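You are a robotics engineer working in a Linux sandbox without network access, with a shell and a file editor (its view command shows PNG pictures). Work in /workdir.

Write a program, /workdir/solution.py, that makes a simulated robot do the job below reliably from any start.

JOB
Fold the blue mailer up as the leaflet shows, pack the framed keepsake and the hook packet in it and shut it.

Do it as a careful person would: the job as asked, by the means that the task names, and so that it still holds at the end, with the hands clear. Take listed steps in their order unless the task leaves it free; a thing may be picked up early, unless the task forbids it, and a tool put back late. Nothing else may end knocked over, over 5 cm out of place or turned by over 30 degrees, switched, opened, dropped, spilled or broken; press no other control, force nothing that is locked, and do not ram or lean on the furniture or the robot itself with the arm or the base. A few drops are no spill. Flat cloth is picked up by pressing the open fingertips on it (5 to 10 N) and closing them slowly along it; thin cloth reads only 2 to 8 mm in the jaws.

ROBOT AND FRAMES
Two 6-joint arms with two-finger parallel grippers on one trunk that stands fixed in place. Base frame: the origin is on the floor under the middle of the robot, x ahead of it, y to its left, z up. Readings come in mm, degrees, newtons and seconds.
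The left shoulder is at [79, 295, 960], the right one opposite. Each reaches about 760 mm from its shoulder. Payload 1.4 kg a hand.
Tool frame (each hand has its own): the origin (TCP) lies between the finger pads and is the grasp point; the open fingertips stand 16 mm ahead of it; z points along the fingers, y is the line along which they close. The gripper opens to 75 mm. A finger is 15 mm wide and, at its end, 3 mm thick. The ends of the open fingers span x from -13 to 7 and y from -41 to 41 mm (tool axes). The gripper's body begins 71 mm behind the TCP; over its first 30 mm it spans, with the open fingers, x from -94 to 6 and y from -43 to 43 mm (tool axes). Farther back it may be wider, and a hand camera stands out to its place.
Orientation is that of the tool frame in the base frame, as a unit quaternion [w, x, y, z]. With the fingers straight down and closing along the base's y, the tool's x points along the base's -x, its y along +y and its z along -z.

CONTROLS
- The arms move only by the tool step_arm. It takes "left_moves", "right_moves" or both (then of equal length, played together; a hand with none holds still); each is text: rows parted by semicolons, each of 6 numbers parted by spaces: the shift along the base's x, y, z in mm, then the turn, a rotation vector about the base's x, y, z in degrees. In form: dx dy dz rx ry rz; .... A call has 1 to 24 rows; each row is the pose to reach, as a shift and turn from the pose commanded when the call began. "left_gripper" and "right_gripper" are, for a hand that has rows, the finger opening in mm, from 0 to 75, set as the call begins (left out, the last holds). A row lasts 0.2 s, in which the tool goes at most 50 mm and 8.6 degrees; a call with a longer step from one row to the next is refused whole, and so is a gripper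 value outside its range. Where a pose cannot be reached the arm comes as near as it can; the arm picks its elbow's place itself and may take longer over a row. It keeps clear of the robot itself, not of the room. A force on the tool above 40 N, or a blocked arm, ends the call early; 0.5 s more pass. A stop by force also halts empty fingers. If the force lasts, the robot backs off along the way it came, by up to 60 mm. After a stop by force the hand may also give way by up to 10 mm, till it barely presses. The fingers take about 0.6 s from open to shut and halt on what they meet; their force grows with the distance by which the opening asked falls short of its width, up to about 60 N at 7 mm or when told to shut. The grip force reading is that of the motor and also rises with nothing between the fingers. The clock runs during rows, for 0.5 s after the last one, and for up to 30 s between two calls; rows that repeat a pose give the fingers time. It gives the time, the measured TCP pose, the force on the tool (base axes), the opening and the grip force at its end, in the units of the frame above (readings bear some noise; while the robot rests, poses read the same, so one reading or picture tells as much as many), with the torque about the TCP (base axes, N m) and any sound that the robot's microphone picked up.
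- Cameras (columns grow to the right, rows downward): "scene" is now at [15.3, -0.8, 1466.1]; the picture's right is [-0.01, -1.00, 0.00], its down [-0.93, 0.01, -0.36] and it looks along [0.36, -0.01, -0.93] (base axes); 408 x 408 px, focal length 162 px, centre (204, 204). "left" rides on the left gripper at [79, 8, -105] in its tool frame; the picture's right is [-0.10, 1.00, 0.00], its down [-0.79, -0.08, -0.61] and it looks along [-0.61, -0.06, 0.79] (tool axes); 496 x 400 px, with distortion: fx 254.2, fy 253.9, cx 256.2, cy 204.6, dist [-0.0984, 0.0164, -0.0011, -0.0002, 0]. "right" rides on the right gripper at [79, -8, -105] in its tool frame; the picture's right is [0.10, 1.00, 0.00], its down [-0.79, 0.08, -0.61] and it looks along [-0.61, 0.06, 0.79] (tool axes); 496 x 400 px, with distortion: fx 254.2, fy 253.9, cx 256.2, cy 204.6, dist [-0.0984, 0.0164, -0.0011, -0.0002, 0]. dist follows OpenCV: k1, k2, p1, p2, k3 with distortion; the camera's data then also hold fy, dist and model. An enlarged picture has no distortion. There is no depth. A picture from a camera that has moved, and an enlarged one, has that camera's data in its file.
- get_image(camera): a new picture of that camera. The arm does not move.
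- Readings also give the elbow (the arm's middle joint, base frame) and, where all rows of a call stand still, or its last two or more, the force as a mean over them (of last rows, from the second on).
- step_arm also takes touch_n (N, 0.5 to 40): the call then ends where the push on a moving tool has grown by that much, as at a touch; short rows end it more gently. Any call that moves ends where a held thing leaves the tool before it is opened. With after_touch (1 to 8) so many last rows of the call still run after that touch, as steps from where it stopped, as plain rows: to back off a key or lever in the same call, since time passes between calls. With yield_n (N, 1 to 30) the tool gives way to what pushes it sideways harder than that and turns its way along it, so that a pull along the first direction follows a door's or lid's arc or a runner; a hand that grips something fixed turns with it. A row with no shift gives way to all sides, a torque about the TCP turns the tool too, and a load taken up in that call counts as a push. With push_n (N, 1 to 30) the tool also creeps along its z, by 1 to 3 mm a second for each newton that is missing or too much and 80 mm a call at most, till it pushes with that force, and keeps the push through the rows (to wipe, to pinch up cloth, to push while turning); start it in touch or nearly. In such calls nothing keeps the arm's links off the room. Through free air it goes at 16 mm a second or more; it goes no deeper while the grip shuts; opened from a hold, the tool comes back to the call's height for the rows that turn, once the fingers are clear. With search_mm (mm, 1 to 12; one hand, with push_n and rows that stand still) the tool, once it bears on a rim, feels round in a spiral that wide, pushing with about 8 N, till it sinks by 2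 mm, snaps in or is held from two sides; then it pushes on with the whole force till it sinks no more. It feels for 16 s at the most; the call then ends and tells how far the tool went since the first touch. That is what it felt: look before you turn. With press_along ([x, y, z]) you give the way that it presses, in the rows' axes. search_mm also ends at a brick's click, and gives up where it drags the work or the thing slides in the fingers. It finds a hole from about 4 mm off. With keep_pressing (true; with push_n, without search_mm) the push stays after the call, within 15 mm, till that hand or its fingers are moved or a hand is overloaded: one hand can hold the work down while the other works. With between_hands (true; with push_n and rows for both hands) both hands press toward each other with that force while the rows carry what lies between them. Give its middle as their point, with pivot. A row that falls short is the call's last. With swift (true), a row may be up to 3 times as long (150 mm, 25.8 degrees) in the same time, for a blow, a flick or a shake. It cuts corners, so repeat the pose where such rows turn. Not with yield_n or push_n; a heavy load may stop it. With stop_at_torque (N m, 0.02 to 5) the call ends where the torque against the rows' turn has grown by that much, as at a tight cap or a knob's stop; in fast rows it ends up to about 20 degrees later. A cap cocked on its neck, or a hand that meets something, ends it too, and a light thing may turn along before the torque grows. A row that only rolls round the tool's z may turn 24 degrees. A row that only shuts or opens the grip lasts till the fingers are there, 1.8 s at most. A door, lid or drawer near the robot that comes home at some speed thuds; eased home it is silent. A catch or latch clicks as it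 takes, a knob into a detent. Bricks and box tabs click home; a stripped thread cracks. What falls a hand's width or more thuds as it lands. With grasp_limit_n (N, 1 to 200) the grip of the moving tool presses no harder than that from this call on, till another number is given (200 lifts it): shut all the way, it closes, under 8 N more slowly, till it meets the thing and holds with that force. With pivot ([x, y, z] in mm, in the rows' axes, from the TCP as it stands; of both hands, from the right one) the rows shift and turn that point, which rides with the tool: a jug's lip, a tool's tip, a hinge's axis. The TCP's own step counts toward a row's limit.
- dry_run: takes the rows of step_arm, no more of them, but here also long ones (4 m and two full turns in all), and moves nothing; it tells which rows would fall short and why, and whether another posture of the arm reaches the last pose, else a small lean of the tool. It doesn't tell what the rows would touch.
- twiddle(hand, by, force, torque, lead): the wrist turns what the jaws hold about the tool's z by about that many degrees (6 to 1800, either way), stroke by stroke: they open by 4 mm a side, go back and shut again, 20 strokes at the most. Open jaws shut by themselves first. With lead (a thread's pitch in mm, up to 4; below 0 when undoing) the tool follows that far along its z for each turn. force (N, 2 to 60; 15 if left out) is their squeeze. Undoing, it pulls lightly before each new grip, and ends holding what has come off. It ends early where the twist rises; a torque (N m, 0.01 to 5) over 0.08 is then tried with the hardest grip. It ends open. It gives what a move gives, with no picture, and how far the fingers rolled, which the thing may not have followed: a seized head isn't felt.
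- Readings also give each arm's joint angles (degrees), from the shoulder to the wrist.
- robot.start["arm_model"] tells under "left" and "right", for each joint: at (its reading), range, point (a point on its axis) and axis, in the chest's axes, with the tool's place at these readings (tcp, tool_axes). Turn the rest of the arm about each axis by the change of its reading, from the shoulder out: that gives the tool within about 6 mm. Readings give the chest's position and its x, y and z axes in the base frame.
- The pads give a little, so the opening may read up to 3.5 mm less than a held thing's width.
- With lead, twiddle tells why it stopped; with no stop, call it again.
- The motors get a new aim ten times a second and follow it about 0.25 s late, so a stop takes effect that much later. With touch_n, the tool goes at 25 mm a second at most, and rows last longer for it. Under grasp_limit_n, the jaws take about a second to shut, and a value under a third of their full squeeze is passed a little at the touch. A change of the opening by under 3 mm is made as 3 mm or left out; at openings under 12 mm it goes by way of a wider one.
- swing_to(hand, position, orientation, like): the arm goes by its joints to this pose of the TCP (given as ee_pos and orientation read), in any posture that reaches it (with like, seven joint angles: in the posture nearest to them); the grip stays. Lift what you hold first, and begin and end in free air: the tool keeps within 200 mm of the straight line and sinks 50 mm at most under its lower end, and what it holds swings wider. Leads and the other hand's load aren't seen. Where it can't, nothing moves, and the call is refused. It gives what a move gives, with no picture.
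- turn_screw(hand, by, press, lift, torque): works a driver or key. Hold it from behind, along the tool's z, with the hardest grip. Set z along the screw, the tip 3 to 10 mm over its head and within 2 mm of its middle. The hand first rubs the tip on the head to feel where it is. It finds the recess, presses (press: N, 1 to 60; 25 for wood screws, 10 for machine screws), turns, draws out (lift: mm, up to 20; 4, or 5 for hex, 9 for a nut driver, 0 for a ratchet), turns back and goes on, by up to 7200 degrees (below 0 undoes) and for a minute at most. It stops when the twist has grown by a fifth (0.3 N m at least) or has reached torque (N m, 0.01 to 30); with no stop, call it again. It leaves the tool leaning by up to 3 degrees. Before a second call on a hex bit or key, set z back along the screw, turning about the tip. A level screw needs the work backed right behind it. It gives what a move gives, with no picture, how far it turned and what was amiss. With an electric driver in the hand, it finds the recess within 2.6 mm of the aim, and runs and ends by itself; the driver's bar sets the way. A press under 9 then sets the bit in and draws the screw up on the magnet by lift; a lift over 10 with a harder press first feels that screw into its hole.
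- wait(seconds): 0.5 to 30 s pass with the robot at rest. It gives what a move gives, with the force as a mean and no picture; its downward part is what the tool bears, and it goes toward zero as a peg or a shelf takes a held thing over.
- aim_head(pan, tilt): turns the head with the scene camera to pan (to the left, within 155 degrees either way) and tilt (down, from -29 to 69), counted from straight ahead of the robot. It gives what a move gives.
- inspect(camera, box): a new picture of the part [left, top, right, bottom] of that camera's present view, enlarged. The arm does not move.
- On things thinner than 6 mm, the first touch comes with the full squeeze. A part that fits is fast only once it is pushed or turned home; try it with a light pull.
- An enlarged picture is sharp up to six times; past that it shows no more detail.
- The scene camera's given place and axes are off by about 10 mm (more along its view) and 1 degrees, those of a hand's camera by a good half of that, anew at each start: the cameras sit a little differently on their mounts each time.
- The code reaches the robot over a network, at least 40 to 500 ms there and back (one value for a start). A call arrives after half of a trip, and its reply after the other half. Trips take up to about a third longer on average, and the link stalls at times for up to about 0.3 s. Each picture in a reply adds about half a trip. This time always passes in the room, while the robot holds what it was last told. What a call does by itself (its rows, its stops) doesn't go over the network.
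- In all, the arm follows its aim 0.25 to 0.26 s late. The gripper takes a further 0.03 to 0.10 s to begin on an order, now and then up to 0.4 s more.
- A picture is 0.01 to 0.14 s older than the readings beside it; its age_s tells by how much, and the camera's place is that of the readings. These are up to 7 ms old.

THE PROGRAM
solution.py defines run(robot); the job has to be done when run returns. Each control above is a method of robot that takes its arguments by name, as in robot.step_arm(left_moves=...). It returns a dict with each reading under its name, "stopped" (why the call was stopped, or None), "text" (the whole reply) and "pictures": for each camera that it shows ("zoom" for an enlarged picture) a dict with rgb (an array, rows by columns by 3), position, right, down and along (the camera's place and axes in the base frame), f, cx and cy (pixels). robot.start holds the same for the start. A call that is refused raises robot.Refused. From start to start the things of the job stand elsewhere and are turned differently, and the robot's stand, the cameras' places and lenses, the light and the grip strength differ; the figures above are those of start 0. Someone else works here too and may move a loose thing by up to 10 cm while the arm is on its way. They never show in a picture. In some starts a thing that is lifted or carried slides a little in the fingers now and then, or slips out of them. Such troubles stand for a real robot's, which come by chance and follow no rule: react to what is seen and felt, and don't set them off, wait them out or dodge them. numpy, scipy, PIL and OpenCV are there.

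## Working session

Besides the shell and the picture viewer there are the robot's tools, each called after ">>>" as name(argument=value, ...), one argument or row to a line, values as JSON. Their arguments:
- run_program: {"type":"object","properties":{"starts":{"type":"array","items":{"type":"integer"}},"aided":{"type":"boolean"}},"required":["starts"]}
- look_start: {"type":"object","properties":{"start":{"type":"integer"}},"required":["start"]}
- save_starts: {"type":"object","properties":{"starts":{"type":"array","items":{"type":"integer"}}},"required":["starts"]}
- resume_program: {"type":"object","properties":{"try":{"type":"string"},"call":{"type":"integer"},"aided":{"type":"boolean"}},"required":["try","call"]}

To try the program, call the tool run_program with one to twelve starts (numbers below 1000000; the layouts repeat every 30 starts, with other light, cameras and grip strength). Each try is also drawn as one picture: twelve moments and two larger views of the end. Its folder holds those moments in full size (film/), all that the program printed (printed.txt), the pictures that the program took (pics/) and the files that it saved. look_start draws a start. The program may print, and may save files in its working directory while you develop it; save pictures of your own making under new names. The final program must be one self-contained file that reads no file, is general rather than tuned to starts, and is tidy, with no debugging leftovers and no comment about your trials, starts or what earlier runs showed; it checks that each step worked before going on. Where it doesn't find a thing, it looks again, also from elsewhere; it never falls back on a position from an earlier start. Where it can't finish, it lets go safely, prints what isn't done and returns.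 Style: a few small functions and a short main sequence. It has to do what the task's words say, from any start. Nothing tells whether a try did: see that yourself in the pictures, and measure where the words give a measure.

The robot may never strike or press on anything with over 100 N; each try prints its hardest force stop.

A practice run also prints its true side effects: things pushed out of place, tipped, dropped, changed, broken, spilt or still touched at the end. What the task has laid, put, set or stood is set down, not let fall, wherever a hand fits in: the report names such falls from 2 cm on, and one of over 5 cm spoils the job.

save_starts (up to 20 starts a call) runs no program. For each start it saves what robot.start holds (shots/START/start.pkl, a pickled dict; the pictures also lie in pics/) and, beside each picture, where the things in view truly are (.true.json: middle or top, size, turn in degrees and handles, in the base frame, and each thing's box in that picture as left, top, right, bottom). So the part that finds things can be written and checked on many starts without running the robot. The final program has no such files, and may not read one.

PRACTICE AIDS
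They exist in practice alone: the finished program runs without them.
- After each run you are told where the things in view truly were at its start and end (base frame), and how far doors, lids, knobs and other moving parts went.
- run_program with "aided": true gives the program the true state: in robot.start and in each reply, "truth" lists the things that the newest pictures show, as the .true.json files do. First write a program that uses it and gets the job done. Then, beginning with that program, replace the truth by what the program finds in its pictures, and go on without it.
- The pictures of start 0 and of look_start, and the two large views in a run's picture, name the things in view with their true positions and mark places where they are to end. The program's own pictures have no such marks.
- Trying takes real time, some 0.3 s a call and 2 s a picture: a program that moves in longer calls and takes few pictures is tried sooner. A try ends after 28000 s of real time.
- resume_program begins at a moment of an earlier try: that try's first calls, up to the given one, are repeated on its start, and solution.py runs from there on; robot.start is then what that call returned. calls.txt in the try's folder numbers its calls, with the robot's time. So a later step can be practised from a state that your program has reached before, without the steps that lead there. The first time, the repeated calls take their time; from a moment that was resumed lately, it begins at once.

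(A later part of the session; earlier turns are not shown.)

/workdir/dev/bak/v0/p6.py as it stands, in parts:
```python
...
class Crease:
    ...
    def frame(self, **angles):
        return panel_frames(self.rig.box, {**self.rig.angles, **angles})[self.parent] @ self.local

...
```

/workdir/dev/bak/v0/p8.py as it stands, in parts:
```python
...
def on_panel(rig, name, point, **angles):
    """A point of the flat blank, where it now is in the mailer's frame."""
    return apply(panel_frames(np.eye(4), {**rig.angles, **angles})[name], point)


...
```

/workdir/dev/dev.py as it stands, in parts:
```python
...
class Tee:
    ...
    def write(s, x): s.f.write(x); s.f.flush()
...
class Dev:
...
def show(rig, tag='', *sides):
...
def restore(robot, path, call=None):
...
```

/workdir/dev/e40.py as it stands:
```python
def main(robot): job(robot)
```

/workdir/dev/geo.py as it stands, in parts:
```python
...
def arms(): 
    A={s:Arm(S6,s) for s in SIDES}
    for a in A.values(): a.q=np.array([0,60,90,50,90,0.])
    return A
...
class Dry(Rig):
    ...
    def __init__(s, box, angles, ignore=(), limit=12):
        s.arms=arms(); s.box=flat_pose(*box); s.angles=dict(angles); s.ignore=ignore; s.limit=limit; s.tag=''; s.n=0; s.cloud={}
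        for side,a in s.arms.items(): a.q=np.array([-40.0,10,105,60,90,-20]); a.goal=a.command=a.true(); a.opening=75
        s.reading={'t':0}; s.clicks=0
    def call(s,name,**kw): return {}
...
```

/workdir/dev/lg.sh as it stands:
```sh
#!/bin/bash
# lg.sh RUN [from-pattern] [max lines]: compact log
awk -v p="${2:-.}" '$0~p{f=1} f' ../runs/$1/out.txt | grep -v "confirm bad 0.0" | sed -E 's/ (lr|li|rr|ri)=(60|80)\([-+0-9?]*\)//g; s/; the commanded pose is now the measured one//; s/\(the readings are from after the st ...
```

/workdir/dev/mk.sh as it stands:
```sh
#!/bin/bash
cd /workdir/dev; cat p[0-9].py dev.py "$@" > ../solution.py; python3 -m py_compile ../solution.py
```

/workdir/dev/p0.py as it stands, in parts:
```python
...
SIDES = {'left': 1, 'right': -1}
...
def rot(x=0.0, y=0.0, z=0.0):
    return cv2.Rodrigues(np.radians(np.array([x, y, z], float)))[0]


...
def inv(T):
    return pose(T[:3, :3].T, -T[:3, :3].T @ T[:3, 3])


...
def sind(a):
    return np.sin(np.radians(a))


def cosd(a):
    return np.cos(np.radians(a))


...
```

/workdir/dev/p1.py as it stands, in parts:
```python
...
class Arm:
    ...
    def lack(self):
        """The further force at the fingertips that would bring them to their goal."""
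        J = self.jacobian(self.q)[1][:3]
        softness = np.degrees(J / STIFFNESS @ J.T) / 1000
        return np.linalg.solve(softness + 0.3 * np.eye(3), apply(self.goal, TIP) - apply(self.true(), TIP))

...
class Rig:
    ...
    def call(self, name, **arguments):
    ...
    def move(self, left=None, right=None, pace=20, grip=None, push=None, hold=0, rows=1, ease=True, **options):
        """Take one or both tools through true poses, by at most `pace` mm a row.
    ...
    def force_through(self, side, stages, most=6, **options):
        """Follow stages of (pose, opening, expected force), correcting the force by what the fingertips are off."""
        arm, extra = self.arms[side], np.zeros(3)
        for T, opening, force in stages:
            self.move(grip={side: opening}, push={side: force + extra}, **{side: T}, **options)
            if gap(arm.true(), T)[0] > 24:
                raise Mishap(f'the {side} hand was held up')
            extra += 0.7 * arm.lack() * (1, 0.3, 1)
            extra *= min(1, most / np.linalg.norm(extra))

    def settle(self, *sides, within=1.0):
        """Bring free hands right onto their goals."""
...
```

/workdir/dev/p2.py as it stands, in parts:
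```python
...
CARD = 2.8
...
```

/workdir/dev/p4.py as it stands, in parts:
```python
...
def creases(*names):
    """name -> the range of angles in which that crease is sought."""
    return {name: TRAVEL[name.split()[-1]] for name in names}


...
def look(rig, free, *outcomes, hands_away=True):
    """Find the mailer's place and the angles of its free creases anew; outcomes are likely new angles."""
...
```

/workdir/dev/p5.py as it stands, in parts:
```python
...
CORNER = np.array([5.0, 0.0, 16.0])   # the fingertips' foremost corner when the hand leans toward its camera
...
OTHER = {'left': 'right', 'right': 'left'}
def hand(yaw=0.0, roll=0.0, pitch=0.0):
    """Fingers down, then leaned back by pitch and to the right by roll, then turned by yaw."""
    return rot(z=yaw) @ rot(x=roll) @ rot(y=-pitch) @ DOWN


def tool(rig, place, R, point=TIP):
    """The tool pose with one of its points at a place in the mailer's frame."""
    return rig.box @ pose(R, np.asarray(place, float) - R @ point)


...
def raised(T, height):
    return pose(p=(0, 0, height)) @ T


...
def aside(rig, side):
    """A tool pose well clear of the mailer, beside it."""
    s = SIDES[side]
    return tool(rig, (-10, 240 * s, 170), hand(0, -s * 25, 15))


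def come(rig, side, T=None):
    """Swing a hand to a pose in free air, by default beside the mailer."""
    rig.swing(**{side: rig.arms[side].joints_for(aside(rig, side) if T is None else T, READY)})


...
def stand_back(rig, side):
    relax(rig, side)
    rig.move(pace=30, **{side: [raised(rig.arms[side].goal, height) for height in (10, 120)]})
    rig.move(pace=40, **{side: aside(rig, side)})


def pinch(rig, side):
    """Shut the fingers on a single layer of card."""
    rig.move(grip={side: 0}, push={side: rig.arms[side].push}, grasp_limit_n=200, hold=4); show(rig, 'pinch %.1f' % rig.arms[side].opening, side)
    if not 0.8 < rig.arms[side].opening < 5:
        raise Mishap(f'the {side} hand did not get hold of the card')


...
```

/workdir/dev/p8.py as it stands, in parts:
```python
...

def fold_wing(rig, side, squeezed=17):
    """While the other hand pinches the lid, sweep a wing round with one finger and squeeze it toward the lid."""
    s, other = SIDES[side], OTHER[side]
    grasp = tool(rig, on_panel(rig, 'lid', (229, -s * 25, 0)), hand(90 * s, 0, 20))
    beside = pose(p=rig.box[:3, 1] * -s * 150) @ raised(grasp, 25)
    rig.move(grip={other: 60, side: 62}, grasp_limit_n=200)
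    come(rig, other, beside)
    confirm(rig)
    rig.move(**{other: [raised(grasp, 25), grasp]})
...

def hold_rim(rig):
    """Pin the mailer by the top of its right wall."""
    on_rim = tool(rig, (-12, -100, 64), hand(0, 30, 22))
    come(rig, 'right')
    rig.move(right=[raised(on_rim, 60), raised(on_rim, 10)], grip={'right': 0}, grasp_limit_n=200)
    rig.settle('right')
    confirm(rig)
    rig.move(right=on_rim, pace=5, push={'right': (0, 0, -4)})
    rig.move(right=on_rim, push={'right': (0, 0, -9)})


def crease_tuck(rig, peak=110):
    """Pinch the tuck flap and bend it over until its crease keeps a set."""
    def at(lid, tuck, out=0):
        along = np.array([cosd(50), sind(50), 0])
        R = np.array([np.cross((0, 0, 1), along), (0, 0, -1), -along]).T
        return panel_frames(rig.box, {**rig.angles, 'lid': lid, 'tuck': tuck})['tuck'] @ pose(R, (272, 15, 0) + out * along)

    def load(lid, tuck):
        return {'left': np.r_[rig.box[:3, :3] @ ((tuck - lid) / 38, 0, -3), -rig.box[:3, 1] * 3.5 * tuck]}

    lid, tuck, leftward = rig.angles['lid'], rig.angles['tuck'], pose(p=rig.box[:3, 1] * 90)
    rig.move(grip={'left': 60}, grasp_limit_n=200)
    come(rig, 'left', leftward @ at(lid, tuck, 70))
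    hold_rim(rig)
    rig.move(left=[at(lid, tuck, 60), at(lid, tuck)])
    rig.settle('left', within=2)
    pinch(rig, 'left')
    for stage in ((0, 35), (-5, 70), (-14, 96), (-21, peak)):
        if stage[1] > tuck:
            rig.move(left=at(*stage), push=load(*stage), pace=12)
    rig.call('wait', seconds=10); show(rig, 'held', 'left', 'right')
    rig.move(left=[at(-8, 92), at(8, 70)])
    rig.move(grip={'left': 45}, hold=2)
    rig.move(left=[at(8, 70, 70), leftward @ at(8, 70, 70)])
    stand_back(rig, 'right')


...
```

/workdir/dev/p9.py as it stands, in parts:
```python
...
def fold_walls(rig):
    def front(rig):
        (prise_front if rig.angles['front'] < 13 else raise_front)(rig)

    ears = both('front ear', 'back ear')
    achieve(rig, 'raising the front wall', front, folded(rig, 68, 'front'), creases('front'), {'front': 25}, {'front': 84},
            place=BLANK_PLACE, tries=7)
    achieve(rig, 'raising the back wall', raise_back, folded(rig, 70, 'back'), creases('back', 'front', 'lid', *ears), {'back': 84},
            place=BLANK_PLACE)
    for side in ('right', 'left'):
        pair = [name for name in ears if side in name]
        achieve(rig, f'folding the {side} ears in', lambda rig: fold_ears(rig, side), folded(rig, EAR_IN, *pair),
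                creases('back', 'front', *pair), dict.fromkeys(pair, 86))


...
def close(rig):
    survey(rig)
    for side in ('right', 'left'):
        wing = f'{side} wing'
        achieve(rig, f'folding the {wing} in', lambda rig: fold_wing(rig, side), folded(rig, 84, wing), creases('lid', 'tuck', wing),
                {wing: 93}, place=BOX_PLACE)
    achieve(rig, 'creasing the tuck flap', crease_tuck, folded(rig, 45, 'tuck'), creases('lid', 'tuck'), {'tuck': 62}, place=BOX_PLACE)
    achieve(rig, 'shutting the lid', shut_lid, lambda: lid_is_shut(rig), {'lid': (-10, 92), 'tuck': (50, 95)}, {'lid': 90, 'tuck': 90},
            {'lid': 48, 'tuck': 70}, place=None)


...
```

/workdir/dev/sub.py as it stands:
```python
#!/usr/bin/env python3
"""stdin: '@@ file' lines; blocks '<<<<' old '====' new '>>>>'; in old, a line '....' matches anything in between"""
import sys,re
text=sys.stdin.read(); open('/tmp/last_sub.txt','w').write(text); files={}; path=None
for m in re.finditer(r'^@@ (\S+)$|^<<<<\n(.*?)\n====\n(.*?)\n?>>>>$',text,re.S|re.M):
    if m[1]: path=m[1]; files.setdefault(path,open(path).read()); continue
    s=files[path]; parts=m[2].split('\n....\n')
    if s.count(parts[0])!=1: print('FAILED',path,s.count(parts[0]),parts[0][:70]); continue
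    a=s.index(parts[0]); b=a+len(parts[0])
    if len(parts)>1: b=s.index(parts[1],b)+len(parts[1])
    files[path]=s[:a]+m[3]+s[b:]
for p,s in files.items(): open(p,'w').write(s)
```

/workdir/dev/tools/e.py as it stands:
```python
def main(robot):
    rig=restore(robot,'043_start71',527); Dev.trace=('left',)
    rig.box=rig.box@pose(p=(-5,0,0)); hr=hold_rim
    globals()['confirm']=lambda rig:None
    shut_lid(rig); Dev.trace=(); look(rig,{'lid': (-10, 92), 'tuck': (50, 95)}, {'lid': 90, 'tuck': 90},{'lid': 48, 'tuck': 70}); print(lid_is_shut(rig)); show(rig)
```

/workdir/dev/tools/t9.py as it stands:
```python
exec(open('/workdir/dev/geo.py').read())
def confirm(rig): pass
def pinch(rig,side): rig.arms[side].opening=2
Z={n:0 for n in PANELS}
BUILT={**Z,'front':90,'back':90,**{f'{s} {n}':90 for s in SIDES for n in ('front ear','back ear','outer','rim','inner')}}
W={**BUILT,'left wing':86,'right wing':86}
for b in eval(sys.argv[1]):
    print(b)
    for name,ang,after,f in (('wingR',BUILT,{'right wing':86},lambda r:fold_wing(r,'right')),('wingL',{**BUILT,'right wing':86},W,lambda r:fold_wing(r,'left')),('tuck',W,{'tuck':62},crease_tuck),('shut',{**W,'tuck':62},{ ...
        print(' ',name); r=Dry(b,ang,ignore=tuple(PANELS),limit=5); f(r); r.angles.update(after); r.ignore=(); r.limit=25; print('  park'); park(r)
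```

```bash
cd /workdir/dev && mkdir -p bak/v3 && cp p[0-9].py dev.py bak/v3/ && cat > /tmp/new.py <<'EOF'
def hold_rim(rig, side, force):
    """Pin the mailer by the top of a side wall."""
    on_rim = tool(rig, (-12, 100 * SIDES[side], 64), hand(0, -30 * SIDES[side], 22))
    come(rig, side)
    rig.move(grip={side: 0}, grasp_limit_n=200, **{side: [raised(on_rim, 60), raised(on_rim, 10)]})
    rig.settle(side)
    confirm(rig)
    rig.move(pace=5, push={side: (0, 0, -4)}, **{side: on_rim})
    rig.move(rows=3, push={side: (0, 0, -force)}, **{side: on_rim})


def fold_wing(rig, side):
    """Sweep a wing round with one finger, the lid giving way a little, and squeeze it toward the lid."""
    def at(before, beyond, opening=66):
        """One finger so far before the lid's face and beyond its edge; the other one stays behind the lid."""
        place = on_panel(rig, 'lid', (188, s * (92 + beyond), before))
        return tool(rig, place, hand(-90 * s, 0, 62), (-8, -s * opening / 2, 16))

    s = SIDES[side]
    rig.move(grip={side: 66}, grasp_limit_n=200)
    come(rig, side, raised(at(-24, 130), 30))
    hold_rim(rig, OTHER[side], 16)
    rig.move(**{side: at(-24, 35)})
    rig.settle(side, within=2)
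    for before, beyond, angle in ((15, 35, 10), (32, 35, 22), (44, 33, 36), (51, 24, 52), (50, 11, 73), (44, -2, 93), (38, -15, 112), (34, -28, 126)):
        force = rig.box[:3, :3] @ (-cosd(angle), -s * sind(angle), 0) * np.clip((angle - rig.angles[f'{side} wing']) / 15, 0, 0.6 + angle / 50)
        rig.move(pace=10, rows=2, ease=False, push={side: force}, **{side: at(before, beyond)})
    for opening in (40, 26, 17):
        rig.move(grip={side: opening}, pace=10, rows=3, **{side: at(opening - CARD / 2, -30, opening)})
    rig.call('wait', seconds=10); show(rig, 'held', side, OTHER[side])
    rig.move(grip={side: 70}, hold=2, **{side: at(62, -10, 70)})
    rig.move(**{side: [at(62, 60, 70), raised(at(40, 130), 30)]})
    stand_back(rig, OTHER[side])


EOF
python3 - <<'EOF'
s=open('p8.py').read()
a=s.index('def fold_wing'); b=s.index('def crease_tuck')
s=s[:a]+open('/tmp/new.py').read()+s[b:]
s=s.replace("    hold_rim(rig)\n","    hold_rim(rig, 'right', 9)\n")
open('p8.py','w').write(s)
s=open('p1.py').read()
s=s.replace("""            extra += 0.7 * arm.lack() * (1, 0.3, 1)
            extra *= min(1, most / np.linalg.norm(extra))
""","""            extra = np.clip(extra + 0.7 * arm.lack() * (1, 0.3, 1), -most, most)
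""")
open('p1.py','w').write(s)
EOF
python3 tools/t9.py "[(396,56,0),(425,130,0)]" | grep -v park | head -40
cat > e43.py <<'EOF'
def main(robot):
    rig=restore(robot,RUN,CALL)
    for side in ('right','left'):
        Dev.trace=(side,); fold_wing(rig,side); Dev.trace=()
        look(rig,creases('lid','tuck',f'{side} wing'),{f'{side} wing':93})
    show(rig)
EOF
(echo "RUN,CALL='048_start116',486"; cat e43.py) > /tmp/e.py; ./mk.sh /tmp/e.py; sed -n '485,488p' ../runs/048_start116/calls.txt | cut -c1-100
```

```text
(396, 56, 0)
  wingR
  fold_wing:15  r.body-rw 3 
  fold_wing:16  r.body-rw 1 
  fold_wing:17  r.body-rw 0 
  fold_wing:18  r.body-rw 1 
  wingL
  fold_wing:15  l.body-lw 3 
  fold_wing:16  l.body-lw 1 
  fold_wing:17  l.body-lw 0 
  fold_wing:18  l.body-lw 1 
  fold_wing:20 miss 0mm 4deg  [ -17   39   81   81   33 -115]
  tuck
  crease_tuck:11  l.body-lw -7 
  crease_tuck:14 miss 0mm 5deg  [ -6  -7 172 -56  32 -97]
  shut
485 1090.0 s step_arm
486 1090.2 s inspect
487 1091.9 s step_arm
488 1096.3 s step_armTraceback (most recent call last):
  File "/workdir/dev/tools/t9.py", line 10, in <module>
    print(' ',name); r=Dry(b,ang,ignore=tuple(PANELS),limit=5); f(r); r.angles.update(after); r.ignore=(); r.limit=25; print('  park'); park(r)
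                                                                ~^^^
  File "<string>", line 1455, in shut_lid
AttributeError: 'Dry' object has no attribute 'edge'
```

>>> resume_program(
  try="048_start116",
  call=486,
  aided=true,
)

```text
start 116: the program ran to its end; ended at 1241 s after 71 calls; force stops 0; side effects: none; picture: runs/049_start116/film.png
truly, at the start (base frame, mm): blue mailer middle [461.0, 68.0, 741.0], turned -56.0 degrees; framed keepsake middle [586.0, -284.0, 754.0], turned -103.0 degrees; blue mailer inside top [465.0, 70.0, 743.0], turned -56.0 degrees; hook packet middle [486.0, -254.0, 754.0], turned -112.0 degrees; blue mailer left inner wall middle [350.0, 235.0, 741.0], turned to 0.0 degrees (shut 90.0, open 0.0); blue mailer left wall top middle [368.0, 207.0, 741.0], turned to 0.0 degrees (shut 90.0, open 0.0); blue mailer left back ear middle [466.0, 224.0, 741.0], turned to 0.0 degrees (shut 90.0, open 0.0); blue mailer left lid wing middle [551.0, 265.0, 741.0], turned to 0.0 degrees (shut 90.0, open 0.0); blue mailer left outer wall middle [387.0, 179.0, 741.0], turned to 0.0 degrees (shut 90.0, open 0.0); blue mailer left front ear middle [315.0, 123.0, 741.0], turned to -0.0 degrees (shut 90.0, open 0.0); goods board middle [543.0, -271.0, 743.0], turned -107.0 degrees
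truly, at the end (base frame, mm): blue mailer middle [334.0, 83.0, 742.0], turned -81.0 degrees; framed keepsake middle [340.0, 115.0, 752.0], turned -82.0 degrees; blue mailer inside top [338.0, 83.0, 743.0], turned -81.0 degrees; hook packet middle [351.0, 44.0, 752.0], turned -171.0 degrees; blue mailer left lid wing middle [374.0, 205.0, 863.0], turned to 1.5 degrees (shut 90.0, open 0.0); blue mailer left wall top middle [319.0, 182.0, 802.0], turned to 94.8 degrees (shut 90.0, open 0.0); blue mailer left outer wall middle [318.0, 185.0, 772.0], turned to 89.6 degrees (shut 90.0, open 0.0); blue mailer left back ear middle [352.0, 187.0, 770.0], turned to 89.6 degrees (shut 90.0, open 0.0); blue mailer left front ear middle [285.0, 176.0, 771.0], turned to 89.5 degrees (shut 90.0, open 0.0); blue mailer left inner wall middle [319.0, 178.0, 772.0], turned to 84.5 degrees (shut 90.0, open 0.0); goods board middle [543.0, -271.0, 743.0], turned -107.0 degrees; blue mailer tuck flap middle [388.0, 91.0, 949.0], turned to 0.1 degrees (shut 90.0, open 0.0); blue mailer lid middle [392.0, 92.0, 862.0], turned to 1.5 degrees (shut 90.0, open 0.0)
truly, parts that move: blue mailer left inner wall turns from 90 (shut) to 0 (open) degrees: 0 at the start, 0 to 107.4 on the way, 84.5 at the end; blue mailer left wall top turns from 90 (shut) to 0 (open) degrees: 0 at the start, 0 to 99.4 on the way, 94.8 at the end; blue mailer left back ear turns from 90 (shut) to 0 (open) degrees: 0 at the start, -17.2 to 145.8 on the way, 89.6 at the end; blue mailer left lid wing turns from 90 (shut) to 0 (open) degrees: 0 at the start, 0 to 3.2 on the way, 1.5 at the end; blue mailer left outer wall turns from 90 (shut) to 0 (open) degrees: 0 at the start, 0 to 90.4 on the way, 89.6 at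 the end; blue mailer left front ear turns from 90 (shut) to 0 (open) degrees: -0 at the start, -23.7 to 146.9 on the way, 89.5 at the end; blue mailer back wall turns from 90 (shut) to 0 (open) degrees: -0 at the start, -0.1 to 143.6 on the way, 90.8 at the end; blue mailer lid turns from 90 (shut) to 0 (open) degrees: -0 at the start, -0 to 4.7 on the way, 1.5 at the end
```

```bash
cd /workdir/dev; ./lg.sh 049_start116 . 70 170
```

```text
#487 . | d(-1 5 1) F=90? B=89? lfe=90 lbe=90 lo=90 lr=81 li=98 rfe=90? rbe=90? ro=90? rr=80? ri=99? | r [-132.2 -546.3 168.9] e[1.2 -0.2 0.2] F[3 -3 1] o66
#490 . | d(-1 5 1) | r [117.3 -223.8 151.1] e[-1.7 1.5 -0.5] F[-8 2 0] o66
#492 . | d(-1 5 1) | r [117.3 -223.8 151.1] e[-1.7 1.5 -0.5] F[-8 1 -1] o66
#493 . | d(-1 5 1) | r [117.3 -223.8 151.1] e[-1.7 1.5 -0.5] F[-7 3 1] o66
#494 . | d(-1 5 1) | r [117.3 -223.8 151.1] e[-1.7 1.5 -0.5] F[-8 2 -1] o66
#496 . | d(-1 6 1) | r [117.3 -223.8 151.1] e[-1.7 1.5 -0.5] F[-9 2 0] o66
#497 . | d(-1 6 1) lr=91 li=88 | r [117.3 -223.8 151.1] e[-1.7 1.5 -0.5] F[-8 2 0] o66
#498 . | d(-1 6 1) lr=95 li=86 | r [118.6 -128.7 120.3] e[-0.5 1.6 -1.2] F[-4 -1 2] o66
#500 . | d(-1 6 1) | r [118.8 -131.5 120.2] e[-0.2 -1.3 -1.3] F[0 0 -3] o66
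#501 . | d(-4 5 -1) L=4 rw=8 | r [79.6 -131.1 121.1] e[-0.4 -0.8 -0.7] F[9 -1 -2] o66 p[-1 0 0]
#502 . | d(-9 6 -3) B=91 rw=10 | r [64.7 -132.6 122.] e[1.7 -2.3 0.] F[8 -2 -1] o66 p[-1 0 0]
#503 . | d(-18 8 -8) rw=7 | r [50.1 -127.8 121.1] e[-0.9 0.4 -0.9] F[9 -1 -2] o66 p[-1 1 0]
#504 . | d(-22 12 -10) rw=5 | r [43.1 -117.9 122.5] e[-0.9 1.4 0.4] F[8 -2 -2] o66 p[-1 1 0]
#505 . | d(-23 12 -11) rw=3 | r [44.5 -103.7 124.6] e[-0.6 2.6 2.5] F[-5 -2 2] o66 p[-1 2 0]
#506 . | d(-23 12 -11) | r [51.5 -86.2 128.6] e[0.5 7. 6.5] F[-6 -3 1] o66 p[0 2 0]
#507 . | d(-23 12 -11) L=2 | r [60.8 -72.1 130.5] e[3.8 8.2 8.4] F[-6 -2 0] o66 p[1 3 0]
#508 . | d(-23 12 -11) rw=2 | r [70. -60.6 132.1] e[9. 6.7 10.1] F[-7 -3 1] o66 p[2 3 0]
#509 . | d(-23 12 -11) | r [49.5 -63.5 125.] e[6.1 1.8 2.9] F[8 2 -3] o40
#510 . | d(-23 12 -11) | r [50.2 -65.3 121.8] e[-0.2 -0. -0.1] F[-7 -1 1] o26
#511 . | d(-23 13 -11) | r [55.1 -66.1 121.2] e[0.1 -0.9 -0.6] F[-7 -1 0] o17
#512 held | d(-23 13 -11) | r [55.1 -66.1 121.2] e[0.1 -0.9 -0.6] F[-8 0 1] o17 | l [-18.8 102.2 52.3] e[-6.8 2.2 -11.7] F[0 -2 12] o0 p[0 0 -16]
#513 . | d(-31 14 -15) L=5 | r [39.4 -87. 123.1] e[4.4 -1.7 0.9] F[5 2 -2] o70
#514 . | d(-32 14 -15) L=1 | r [55. -226.3 152.4] e[0. -1. 0.3] F[-7 3 0] o70
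#515 . | d(-32 14 -15) | r [54.6 -226.8 152.4] e[-0.4 -1.5 0.3] F[-7 2 0] o70
#516 . | d(-32 14 -15) | r [54.6 -226.8 152.3] e[-0.4 -1.5 0.2] F[-7 3 0] o70
#517 . | d(-32 14 -15) | r [54.6 -226.8 152.3] e[-0.4 -1.5 0.2] F[-7 2 0] o70
#519 look bad 0.000 at [367 68 -15] moved [-29.4 11.9 -14.7] err [2.7 -1.8 0.6] | L=3(+2?) T=-1(-1?) lr=81(-14) li=99(+14) rw=4(+2?)
#520 . | d(-3 2 -1) | l [-197.5 391.8 172.9] e[-0.4 1.1 1.1] F[3 4 2] o66
#524 . | d(-3 2 -1) | l [114.6 223.6 153.2] e[-0.4 -1.6 0.3] F[-9 -6 -2] o66
#526 . | d(-3 2 -1) | l [114.6 223.6 153.2] e[-0.4 -1.6 0.3] F[-9 -7 0] o66
#527 . | d(-3 2 -1) | l [114.6 223.6 153.2] e[-0.4 -1.6 0.3] F[-9 -7 -2] o66
#528 . | d(-3 2 -1) | l [114.6 223.6 153.2] e[-0.4 -1.6 0.3] F[-10 -6 -1] o66
#530 . | d(-3 2 -1) | l [114.6 223.6 153.2] e[-0.4 -1.6 0.3] F[-9 -6 0] o66
 NOTE 531 right hand out of reach, approached as far as the arm can: row 3 (row 3: the arm would meet the robot's body; short by 11.0 mm and 2.0 degrees)
#532 . | d(-3 3 -1) | l [114.6 223.6 153.2] e[-0.4 -1.6 0.3] F[-8 -7 -1] o66
#533 . | d(-3 3 -1) | l [117.3 131.6 122.2] e[2.3 1.3 -0.7] F[-7 -3 0] o66
#535 . | d(-3 3 -1) | l [117.3 131.1 122.5] e[2.3 0.9 -0.4] F[-1 0 1] o66
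#536 . | d(-3 3 -1) | l [113.7 128.7 122.9] e[-1.3 -1.6 -0.] F[-1 -2 2] o66
#537 . | d(-3 3 -1) | l [112.7 128.8 121.9] e[-2.4 -1.5 -1.] F[-10 -4 0] o66
#538 . | d(-12 4 5) lw=3 | l [76.9 130.1 117.9] e[0.8 -0.2 -2.9] F[9 3 -2] o66 p[-1 0 0]
#539 . | d(-19 3 9) | l [56.1 128.9 118.8] e[-3. -1.4 -1.2] F[8 3 -2] o66 p[-1 0 0]
#540 . | d(-27 2 13) | l [40.6 126.2 119.1] e[-6.5 -2.1 -0.3] F[7 4 -1] o66 p[-1 -1 0]
#541 . | d(-30 0 16) | l [33.5 117. 117.2] e[-6.6 -2.3 -1.7] F[5 5 -1] o66 p[-1 -1 0]
#542 . | d(-31 0 16) lw=2 | l [38. 100.7 119.9] e[-3.1 -5.6 0.9] F[-7 -3 2] o66 p[-1 -2 0]
#543 . | d(-31 0 16) | l [46.5 85.5 120.6] e[-0.6 -7.8 1.3] F[-6 -2 1] o66 p[0 -2 0]
#544 . | d(-30 -1 16) | l [56.4 74.7 122.1] e[3.3 -5.6 2.5] F[0 2 -3] o66 p[1 -3 0]
#545 . | d(-30 -1 16) | l [63.6 60. 122.] e[6.5 -7.3 2.1] F[6 4 -2] o66 p[2 -3 0]
#546 . | d(-32 0 17) L=3 | l [41. 64.6 118.8] e[1.5 -0.7 -0.8] F[7 3 -2] o40
#547 . | d(-32 0 17) L=1 | l [45.7 63.6 121.6] e[-0.8 -1.7 1.3] F[-8 -3 0] o26
#548 . | d(-32 0 17) | l [49.5 66.3 121.2] e[-1.4 1. 0.4] F[-7 -4 0] o17
#549 held | d(-32 0 17) | l [49.5 66.3 121.2] e[-1.4 1. 0.4] F[-7 -4 1] o17 | r [-15.8 -99.5 65.6] e[2.3 3.4 4.1] F[0 0 1] o0
#550 . | d(-41 0 22) | l [29.9 84.5 117.] e[-1.2 -0.8 -1.4] F[7 3 -2] o70
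#551 . | d(-41 0 22) | l [52.4 225. 154.1] e[1.3 -0.2 4.6] F[0 -2 -3] o70
#552 . | d(-41 0 22) | l [52.4 225.1 154.1] e[1.3 -0.2 4.6] F[0 -1 -2] o70
#553 . | d(-41 0 22) | l [52.4 225.1 154.1] e[1.3 -0.2 4.6] F[0 -2 -1] o70
#554 . | d(-41 0 22) | l [52.4 225.2 154.] e[1.3 -0.1 4.5] F[0 0 -2] o70
#557 look bad 0.006 at [328 79 8] moved [-40.2 1.1 22.4] err [1.3 0.9 -0.] | L=3(+1) T=1(+1) lr=81(-14) li=99(+14) lw=5(+3)
#557 | F=90? B=91? L=2 lfe=90 lbe=90 lo=90 lr=95 li=84 lw=2 rfe=90? rbe=90? ro=90? rr=80? ri=99?
real 141 s
```

```bash
cd /workdir/dev && ./sub.py <<'EOF'
@@ p5.py
<<<<
def crosswise(rig, place, tilt, pitch, finger=0.0):
....
def raised(T, height):
====
def raised(T, height):
>>>>
@@ p6.py
<<<<
def by_front(rig, out, up, tilt, pitch=25, finger=0.0):
....
def prise_front(rig):
====
def by_front(rig, out, up, tilt, pitch=25, finger=0.0, side='left'):
    """A hand closing along u and tilted toward the lid, with a point between its fingertips so far from the front crease."""
    s = SIDES[side]
    return tool(rig, (-61.5 - out, 45 * s, CARD / 2 + up), rot(y=tilt) @ hand(-90 * s, 0, pitch), CORNER + (0, finger, 0))


def prise_front(rig):
>>>>
<<<<
def grab_front(rig, pitch=15):
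....
def carry(rig, target):
====
def grab_front(rig, side='left', pitch=15):
    """Pinch the standing front wall.  Returns the hand's pose in the mailer's frame."""
    angle = rig.angles['front']
    grasp = by_front(rig, 38 * cosd(angle), 38 * sind(angle), angle - 90, pitch, side=side)
    come(rig, side)
    rig.move(grip={side: 36}, pace=40, grasp_limit_n=200, **{side: [raised(grasp, 90), raised(grasp, 32)]})
    rig.settle(side, within=2)
    confirm(rig)
    rig.move(pace=12, **{side: grasp})
    pinch(rig, side)
    return inv(rig.box) @ grasp


def let_go_front(rig, side='left'):
    rig.move(grip={side: 30}, hold=2)
    rig.move(pace=30, **{side: [raised(rig.arms[side].goal, 90), aside(rig, side)]})


def carry(rig, target):
>>>>
<<<<
grab_front(rig, 25)
====
grab_front(rig, pitch=25)
>>>>
@@ p8.py
<<<<
def hold_rim(rig, side, force):
....
def fold_wing(rig, side):
====
def fold_wing(rig, side):
>>>>
<<<<
    come(rig, side, raised(at(-24, 130), 30))
    hold_rim(rig, OTHER[side], 16)
====
    grab_front(rig, OTHER[side], 25)
    look(rig, {}, hands_away=False)
    come(rig, side, raised(at(-24, 130), 30))
>>>>
<<<<
    stand_back(rig, OTHER[side])
====
    let_go_front(rig, OTHER[side])


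def hold_rim(rig):
    """Pin the mailer by the top of its right wall."""
    on_rim = tool(rig, (-12, -100, 64), hand(0, 30, 22))
    come(rig, 'right')
    rig.move(right=[raised(on_rim, 60), raised(on_rim, 10)], grip={'right': 0}, grasp_limit_n=200)
    rig.settle('right')
    confirm(rig)
    rig.move(right=on_rim, pace=5, push={'right': (0, 0, -4)})
    rig.move(right=on_rim, push={'right': (0, 0, -9)})
>>>>
EOF
sed -i "s/hold_rim(rig, 'right', 9)/hold_rim(rig)/" p8.py; grep -n crosswise p*.py
sed -i 's/^def confirm(rig): pass/def confirm(rig): pass\ndef look(*a,**k): pass/' tools/t9.py; sed -i "s/s.reading={'t':0};/s.reading={'t':0}; s.edge=200;/" geo.py
python3 tools/t9.py "[(396,56,0),(425,130,0),(420,224,0)]" | grep -E "^\(|wing|let_go|grab" | grep -v "body-.w"
(echo "RUN,CALL='048_start116',486"; cat e43.py) > /tmp/e.py; ./mk.sh /tmp/e.py
```

```text
(396, 56, 0)
  wingR
  wingL
  fold_wing:19 miss 0mm 4deg  [ -17   39   81   81   33 -115]
(425, 130, 0)
  wingR
  wingL
  fold_wing:19 miss 0mm 12deg  [ -24   45   68   85   36 -115]
(420, 224, 0)
  wingR
  wingL
  fold_wing:6 miss 0mm 12deg  [ -22   59   50   85   33 -115]
  fold_wing:7 miss 0mm 11deg  [ -23   53   61   85   36 -115]
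  fold_wing:8 miss 0mm 11deg  [ -24   50   66   85   37 -115]
  fold_wing:9 miss 0mm 11deg  [ -24   49   69   85   38 -115]
  fold_wing:10 miss 0mm 11deg  [ -23   48   71   85   38 -115]
  fold_wing:11 miss 0mm 10deg  [ -22   48   71   85   37 -115]
  fold_wing:12 miss 0mm 9deg  [ -20   49   70   85   36 -115]
  fold_wing:13 miss 0mm 7deg  [ -19   47   72   82   34 -115]
  fold_wing:18 miss 0mm 7deg  [ -20   42   81   78   35 -115]
  fold_wing:19 miss 0mm 23deg  [ -35   47   62   85   41 -115]
```

>>> resume_program(
  try="048_start116",
  call=486,
  aided=true,
)

```text
start 116: the program ran to its end; ended at 1229 s after 60 calls; force stops 0; side effects: none; picture: runs/050_start116/film.png
truly, at the start (base frame, mm): blue mailer middle [461.0, 68.0, 741.0], turned -56.0 degrees; framed keepsake middle [586.0, -284.0, 754.0], turned -103.0 degrees; blue mailer inside top [465.0, 70.0, 743.0], turned -56.0 degrees; hook packet middle [486.0, -254.0, 754.0], turned -112.0 degrees; blue mailer left inner wall middle [350.0, 235.0, 741.0], turned to 0.0 degrees (shut 90.0, open 0.0); blue mailer left wall top middle [368.0, 207.0, 741.0], turned to 0.0 degrees (shut 90.0, open 0.0); blue mailer left back ear middle [466.0, 224.0, 741.0], turned to 0.0 degrees (shut 90.0, open 0.0); blue mailer left lid wing middle [551.0, 265.0, 741.0], turned to 0.0 degrees (shut 90.0, open 0.0); blue mailer left outer wall middle [387.0, 179.0, 741.0], turned to 0.0 degrees (shut 90.0, open 0.0); blue mailer left front ear middle [315.0, 123.0, 741.0], turned to -0.0 degrees (shut 90.0, open 0.0); goods board middle [543.0, -271.0, 743.0], turned -107.0 degrees
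truly, at the end (base frame, mm): blue mailer middle [412.0, 63.0, 741.0], turned -88.0 degrees; framed keepsake middle [420.0, 94.0, 751.0], turned -89.0 degrees; blue mailer inside top [416.0, 63.0, 743.0], turned -88.0 degrees; hook packet middle [423.0, 23.0, 751.0], turned -178.0 degrees; blue mailer left wall top middle [408.0, 163.0, 803.0], turned to 81.1 degrees (shut 90.0, open 0.0); blue mailer left lid wing middle [444.0, 156.0, 863.0], turned to 88.6 degrees (shut 90.0, open 0.0); blue mailer left outer wall middle [408.0, 166.0, 772.0], turned to 89.6 degrees (shut 90.0, open 0.0); goods board middle [543.0, -271.0, 743.0], turned -107.0 degrees; blue mailer left inner wall middle [408.0, 159.0, 774.0], turned to 98.1 degrees (shut 90.0, open 0.0)
truly, parts that move: blue mailer left inner wall turns from 90 (shut) to 0 (open) degrees: 0 at the start, 0 to 98.2 on the way, 98.1 at the end; blue mailer left wall top turns from 90 (shut) to 0 (open) degrees: 0 at the start, 0 to 81.1 on the way, 81.1 at the end; blue mailer left back ear turns from 90 (shut) to 0 (open) degrees: 0 at the start, 0 to 0 on the way, 0 at the end; blue mailer left lid wing turns from 90 (shut) to 0 (open) degrees: 0 at the start, 0 to 148.5 on the way, 88.6 at the end; blue mailer left outer wall turns from 90 (shut) to 0 (open) degrees: 0 at the start, 0 to 89.6 on the way, 89.6 at the end; blue mailer left front ear turns from 90 (shut) to 0 (open) degrees: -0 at the start, -0 to -0 on the way, -0 at the end; blue mailer tuck flap turns from 90 (shut) to 0 (open) degrees: -0 at the start, -0.3 to -0 on the way, -0.3 at the end; blue mailer lid turns from 90 (shut) to 0 (open) degrees: 0.1 at the start, -2.6 to 8.6 on the way, 1.1 at the end
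```

```bash
cd /workdir/dev && ./lg.sh 050_start116 . 70 170 | sed -E 's/ F\[[^]]*\]//' 
```

```text
#487 . | d(-1 5 1) F=90? B=89? lfe=90? lbe=90? lo=90 lr=81 li=98 rfe=90? rbe=90? ro=90? rr=80? ri=99? | r [-132.4 -545.9 168.6] e[1. 0.2 -0.1] o66
#489 . | d(-1 5 1) | r [-132.4 -545.9 168.6] e[1. 0.2 -0.1] o66
#492 . | d(-1 5 1) | r [-132.4 -545.9 168.6] e[1. 0.2 -0.1] o66
#493 . | d(-1 5 1) | r [-132.4 -545.9 168.6] e[1. 0.2 -0.1] o66
#493 pinch 2.6 | d(-1 5 1) | l [-62.2 40.2 42.3] e[0.1 0.6 0.4] o3
#494 look bad 0.000 at [397 60 1] moved [0.9 3.8 0.6] err [1.7 -1.3 -0.2] | 
#496 . | d(-2 1 0) | r [118.7 -130.6 121.3] e[-0.3 -0.3 -0.3] o66
#498 . | d(-2 1 0) tilt 1 z 1 B=91 L=4 rw=9 | r [82.2 -131.6 122.] e[2.1 -1.3 0.2] o66 p[-1 0 0]
#499 . | d(-3 0 -1) tilt 2 z 3 F=91 L=6 rw=14 | r [70.4 -131.5 123.6] e[7.3 -1.2 1.7] o66 p[-1 0 0]
#500 . | d(-4 0 -1) tilt 2 z 3 rw=25 | r [59.8 -129.9 123.] e[8.8 -1.6 1.] o66 p[-1 1 0]
#501 . | d(-4 0 -1) tilt 2 z 3 rw=47 | r [47.5 -121.2 119.9] e[3.4 -1.9 -2.2] o66 p[-1 1 0]
#502 . | d(-4 0 -1) tilt 2 z 3 L=4 rw=68 | r [46.7 -106.9 122.8] e[1.7 -0.6 0.7] o66 p[-1 2 0]
#503 . | d(-2 3 0) tilt 1 z 1 L=3 rw=85 | r [53.7 -93.1 125.1] e[2.6 0.2 3.] o66 p[0 2 0]
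#504 . | d(-1 4 1) F=90 L=-1 rw=108 | r [57.7 -77.3 125.2] e[0.7 3. 3.2] o66 p[1 3 0]
#505 . | d(-1 4 1) B=89 L=-3 rw=126 | r [64.9 -64.3 127.4] e[3.8 3. 5.4] o66 p[2 3 0]
#506 . | d(0 5 1) L=0 rw=121 | r [46.5 -66.3 122.7] e[3. -1. 0.7] o40
#507 . | d(0 4 1) rw=133 | r [51.2 -68.8 121.3] e[0.8 -3.6 -0.6] o26
#508 . | d(0 4 1) rw=148 | r [55.1 -68.6 121.2] e[0.2 -3.3 -0.6] o16
#509 held | d(0 4 1) | r [55.4 -68.7 121.2] e[0.5 -3.4 -0.6] o16 | l [-62.3 38.1 42.2] e[0.4 1.7 0.3] F[-1 0 4] o3
#510 . | d(0 4 1) rw=88 | r [34.6 -85.6 121.1] e[-0.4 -0.3 -1.1] o69
#511 . | d(0 4 1) | r [54. -226.1 152.2] e[-1.1 -0.8 0.2] o69
#512 . | d(0 4 1) | r [53.7 -226.1 152.1] e[-1.3 -0.8 0.1] o69
#513 . | d(0 4 1) | r [53.7 -226.1 152.1] e[-1.4 -0.8 0.1] o69
#515 look bad 0.002 at [399 64 2] moved [1.7 3.8 1.7] err [1.3 -0.4 0.5] | L=1(+1?) T=-2(-2?) rw=89(+0?)
#516 . | | l [-107.2 436. 171.2] e[-0.5 -0.7 -0.6] o66
#518 . | | l [-107.3 436. 171.3] e[-0.6 -0.7 -0.5] o66
#520 . | | l [-107.3 436. 171.3] e[-0.6 -0.7 -0.5] o66
#522 . | | l [-107.3 436. 171.3] e[-0.6 -0.7 -0.5] o66
#523 . | | l [-107.3 436. 171.3] e[-0.6 -0.7 -0.5] o66
#523 pinch 2.6 | | r [-62.2 -40.2 41.5] e[0. -0.7 -0.4] o3
#524 look bad 0.002 at [399 64 2] moved [0.4 0.1 -0.1] err [1.6 -0.3 0.4] | 
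#526 . | d(-2 0 0) | l [117.5 131.8 120.8] e[0.6 1.5 -1.5] o66
#528 . | d(-2 0 0) | l [117.2 130.7 121.4] e[0.2 0.4 -0.9] o66
#529 . | d(-2 1 0) tilt 1 z 1 B=91 L=5 lw=10 | l [81.7 131.8 120.9] e[3.7 1.5 -0.4] o66 p[-1 0 0]
#530 . | d(-3 1 1) tilt 2 z 2 L=8 lw=16 | l [68.6 128.9 122.6] e[7.6 -1.4 1.7] o65 p[-1 0 0]
#531 . | d(-4 2 2) tilt 2 z 2 F=91 lw=25 | l [56.6 129.3 121.] e[7.6 1. 0.4] o65 p[-1 -1 0]
#532 . | d(-4 2 2) tilt 2 z 2 lw=42 | l [48.1 123.2 118.6] e[6.2 3.9 -1.9] o65 p[-1 -1 0]
#533 . | d(-4 2 2) tilt 2 z 2 L=4 lw=73 | l [44.2 106.3 119.6] e[1.2 -0. -1.] o66 p[-1 -2 0]
#534 . | d(-3 -1 0) L=2 lw=89 | l [52. 93.3 121.4] e[3. 0. 0.8] o66 p[0 -2 0]
#535 . | d(-1 -3 -1) L=-1 lw=108 | l [56.6 78.5 122.3] e[1.6 -1.8 1.5] o66 p[1 -3 0]
#536 . | d(3 -4 -1) F=90 B=90 lw=123 | l [63. 64.3 124.6] e[4.1 -3. 3.7] o66 p[2 -3 0]
#537 . | d(5 -5 -1) L=1 lw=121 | l [48.1 66. 120.9] e[6.7 0.7 0.1] o40
#538 . | d(5 -5 -1) tilt 1 z 1 B=91 lw=133 | l [49.7 66.1 121.9] e[1.3 0.8 0.8] o26
#539 . | d(5 -5 -1) tilt 1 z 1 lw=148 | l [54.5 65.4 121.7] e[1.6 0.1 0.4] o16
#540 held | d(5 -5 -1) tilt 1 z 1 | l [54.6 65.3 121.7] e[1.7 0. 0.4] o16 | r [-58.9 -43.3 41.7] e[3.6 -3.5 -0.3] F[-4 -3 1] o3
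#541 . | d(5 -5 -1) lw=89 | l [32.4 85.3 117.8] e[-0.6 0. -2.5] o70
#542 . | d(5 -5 -1) | l [54.2 223.8 152.] e[1.2 -1.5 1.2] o70
#543 . | d(5 -5 -1) | l [54.1 223.8 151.9] e[1.1 -1.5 1.1] o70
#544 . | d(5 -5 -1) | l [53.9 223.8 151.9] e[1. -1.5 1.2] o70
#546 look bad 0.005 at [405 58 1] moved [6. -6.2 -1.3] err [0.9 -1.4 0.1] | L=2(+1?) T=1(+1?) lw=89(+1)
#546 | F=89? B=91? lfe=90? lbe=90? lo=90 lr=81 li=98 lw=89 rfe=90? rbe=90? ro=90? rr=80? ri=99? rw=88?
real 263 s
```

```bash
cd /workdir/dev && ./sub.py <<'EOF'
@@ p8.py
<<<<
    for opening in (40, 26, 17):
        rig.move(grip={side: opening}, pace=10, rows=3, **{side: at(opening - CARD / 2, -30, opening)})
====
    for opening, beyond in ((38, -30), (26, -33), (17 if rest < 80 else 14, -35)):
        rig.move(grip={side: opening}, pace=10, rows=3, **{side: at(opening - CARD / 2, beyond, opening)})
>>>>
<<<<
    s = SIDES[side]
    rig.move(grip={side: 66}
====
    s, rest = SIDES[side], rig.angles[f'{side} wing']
    rig.move(grip={side: 66}
>>>>
<<<<
(angle - rig.angles[f'{side} wing']) / 15
====
(angle - rest) / 15
>>>>
EOF
cat tools/k1.py; python3 tools/k1.py '04[78]*'; for d in ../runs/048_start*; do echo -n "${d##*start}: "; grep -E "look.*F=.*B=" $d/out.txt | grep -oE "F=[^ ]* B=[^ ]*" | tr '\n' ';'; echo; done
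```

```text
exec(open('/workdir/dev/lib.py').read())
import glob
for run in sorted(glob.glob('/workdir/runs/'+sys.argv[1])):
    log=pickle.load(open(run+'/log.pkl','rb')); states,_=pickle.load(open(run+'/states.pkl','rb'))
    out=[];last=-99
    for i,(n,name,kw,r,arms) in enumerate(log):
        if kw.get('grasp_limit_n')==45:
            side='left' if 'left_gripper' in kw else 'right'
            if n-last>15: out.append('\n %s %s@%d '%(run[-8:],side[0],n))
            last=n
            def st(n):
                t=pickle.loads(states[n])[3]; return '%d/%d'%(t[side+' rim'],t[side+' inner'])
            t=pickle.loads(states[n])[3]
            s='[F%.1f B%.1f %s'%(t['front'],t['back'],st(n))
            for m in log[i+1:i+7]:
                c=m[3]['text'].count('click')
                if c: s+=' c%d@+%d'%(c,m[0]-n)
            if r['text'].count('click'): s+=' c%d@0'%r['text'].count('click')
            out.append(s+' >'+st(n+6)+']')
    print(''.join(out),end='')

 start102 r@361 [F83.0 B83.1 67/112 >68/111][F82.9 B83.1 65/114 >65/114][F82.9 B83.0 64/115 >65/114]
 start102 r@435 [F82.0 B83.2 58/121 >63/116][F82.8 B83.2 63/116 >62/116][F82.7 B83.1 62/117 >63/116]
 start102 r@497 [F81.9 B83.2 57/121 >60/118][F82.6 B83.2 61/118 >62/117][F82.6 B83.1 62/117 >62/117]
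 start105 r@353 [F83.2 B84.6 69/110 c2@+6 >81/99]
 start105 l@387 [F87.3 B87.3 71/108 c2@+3 >80/98]
 start107 r@476 [F82.9 B82.9 67/112 >67/112][F83.0 B83.0 65/114 >67/112][F83.0 B83.0 66/113 >66/113]
 start107 r@551 [F82.3 B82.3 60/119 >60/119][F82.7 B82.7 62/117 >63/115][F82.8 B82.8 63/116 >63/115]
 start107 r@612 [F82.1 B82.2 59/120 >61/118][F82.7 B82.7 61/118 >62/117][F82.7 B82.7 62/117 >63/116]
 start108 r@337 [F84.9 B85.1 69/110 >70/104][F84.8 B85.0 70/110 c2@+5 >81/99]
 start108 l@390 [F87.3 B87.3 71/108 c2@+4 >80/98]
 start111 r@365 [F84.0 B84.5 69/110 c2@+4 >80/99]
 start111 l@397 [F87.5 B87.5 72/108 c2@+4 >80/98]
 start113 r@276 [F83.5 B84.6 69/110 >78/101][F83.8 B84.6 80/100 c2@+4 >80/99]
 start113 l@321 [F87.2 B87.2 71/108 c2@+2 >80/98]
 start116 r@355 [F85.3 B83.3 68/111 c2@+5 >80/100]
 start116 l@389 [F87.4 B87.4 71/108 c2@+4 >80/98]
 _start91 r@322 [F85.5 B84.9 70/110 c2@+4 >79/99]
 _start91 l@354 [F87.7 B87.7 73/107 c2@+2 >80/98]
 _start95 r@363 [F85.6 B85.7 68/111 >78/101][F84.7 B83.9 79/101 c2@+4 >79/99]
 _start95 l@408 [F87.6 B87.6 72/108 c2@+2 >81/98]
 _start98 r@280 [F83.2 B83.4 69/110 >73/106][F83.5 B83.5 73/107 >75/105][F83.6 B83.6 74/106 >75/104]
 _start98 r@348 [F83.5 B83.5 71/108 >69/110][F83.1 B83.3 68/111 >69/110][F83.2 B83.2 68/111 >69/110]
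 _start98 r@409 [F82.6 B83.1 63/116 >67/112][F83.1 B83.1 68/111 >72/108][F83.1 B83.3 68/111 >68/111]
 start102 r@356 [F85.9 B84.9 80/86 >80/87][F85.8 B84.7 69/110 c2@+4 >80/99]
 start102 l@409 [F88.0 B87.8 73/106 c2@+2 >81/98]
 start107 r@289 [F86.0 B85.3 70/110 c2@+6 >80/99]
 start107 l@325 [F87.5 B87.4 71/108 c2@+6 >80/100]
 start111 r@357 [F85.9 B85.0 69/111 c2@+4 >80/98]
 start111 l@389 [F87.6 B87.6 72/107 c2@+2 >80/98]
 start113 r@289 [F85.9 B85.1 69/110 >74/105][F85.9 B85.1 77/103 c2@+6 >81/98]
 start113 l@336 [F87.9 B87.9 69/110 c2@+6 >80/100]
 start116 r@370 [F85.9 B84.9 67/112 c2@+3 >80/98]
 start116 l@408 [F87.7 B87.7 72/107 c2@+2 >81/98]
 start120 r@350 [F86.8 B85.5 69/110 >74/105][F86.8 B85.5 77/103 c2@+4 >80/98]
 start120 l@391 [F87.6 B87.6 72/107 c2@+2 >80/98]
 _start91 r@335 [F86.6 B85.3 69/110 c2@+3 >80/98]
 _start91 l@366 [F87.7 B87.6 73/107 c2@+4 >80/98]
 _start98 r@282 [F74.0 B83.5 18/112 >48/116][F82.0 B83.6 57/121 >59/120][F82.2 B83.7 57/121 >60/118]
 _start98 r@358 [F74.6 B84.7 -12/118 >10/106][F76.7 B84.4 24/116 >57/120][F82.0 B84.5 57/121 >60/119]
 _start98 r@419 [F73.9 B85.3 -6/119 >44/115][F82.0 B84.4 57/121 >60/118][F82.2 B84.5 57/121 >60/119]102: F=84(-1) B=85(+1);F=79(-1) B=75(+0);F=79(-1) B=75(+0);F=78(-1) B=75(+0);
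107: F=82(-1) B=86(+1?);F=80(-1) B=75(+1?);F=81(-1) B=74(+1?);F=80(-1) B=74(+1?);
111: F=85(+0) B=85(+1?);F=81(-1) B=74(+1?);F=81(+0) B=74(+0?);F=80(+0) B=74(+1?);
113: F=84(-1) B=85(+1?);F=80(-1) B=75(+1?);F=80(+0) B=75(+1?);F=79(-1) B=75(+1?);
116: F=84(-1) B=85(+1?);F=80(-1) B=74(+1?);F=80(+0) B=73(+1?);F=80(-1) B=73(+1?);
120: F=86(+0) B=85(+1);F=80(-1) B=75(+1);F=82(+0) B=73(+1);F=82(+0) B=73(+1);
91: F=86(-1) B=86(+1);F=82(-1) B=75(+1?);F=82(+0) B=76(+1?);F=82(+0) B=76(+1?);
98: F=70(-1) B=85(+2);F=68(-1) B=77(+1);F=67(+0) B=76(+1);F=67(+0) B=76(+1);F=71(-1) B=85(+2);F=72(-1) B=86(+1?);F=72(-1) B=86(+1?);
```

```bash
cd /workdir/dev && sed -i "s/folded(rig, 68, 'front')/folded(rig, 80, 'front')/; s/folded(rig, 70, 'back')/folded(rig, 80, 'back')/; s/folded(rig, 84, wing)/folded(rig, 87, wing)/" p9.py && ./mk.sh e40.py
```

```text
(no output)
```

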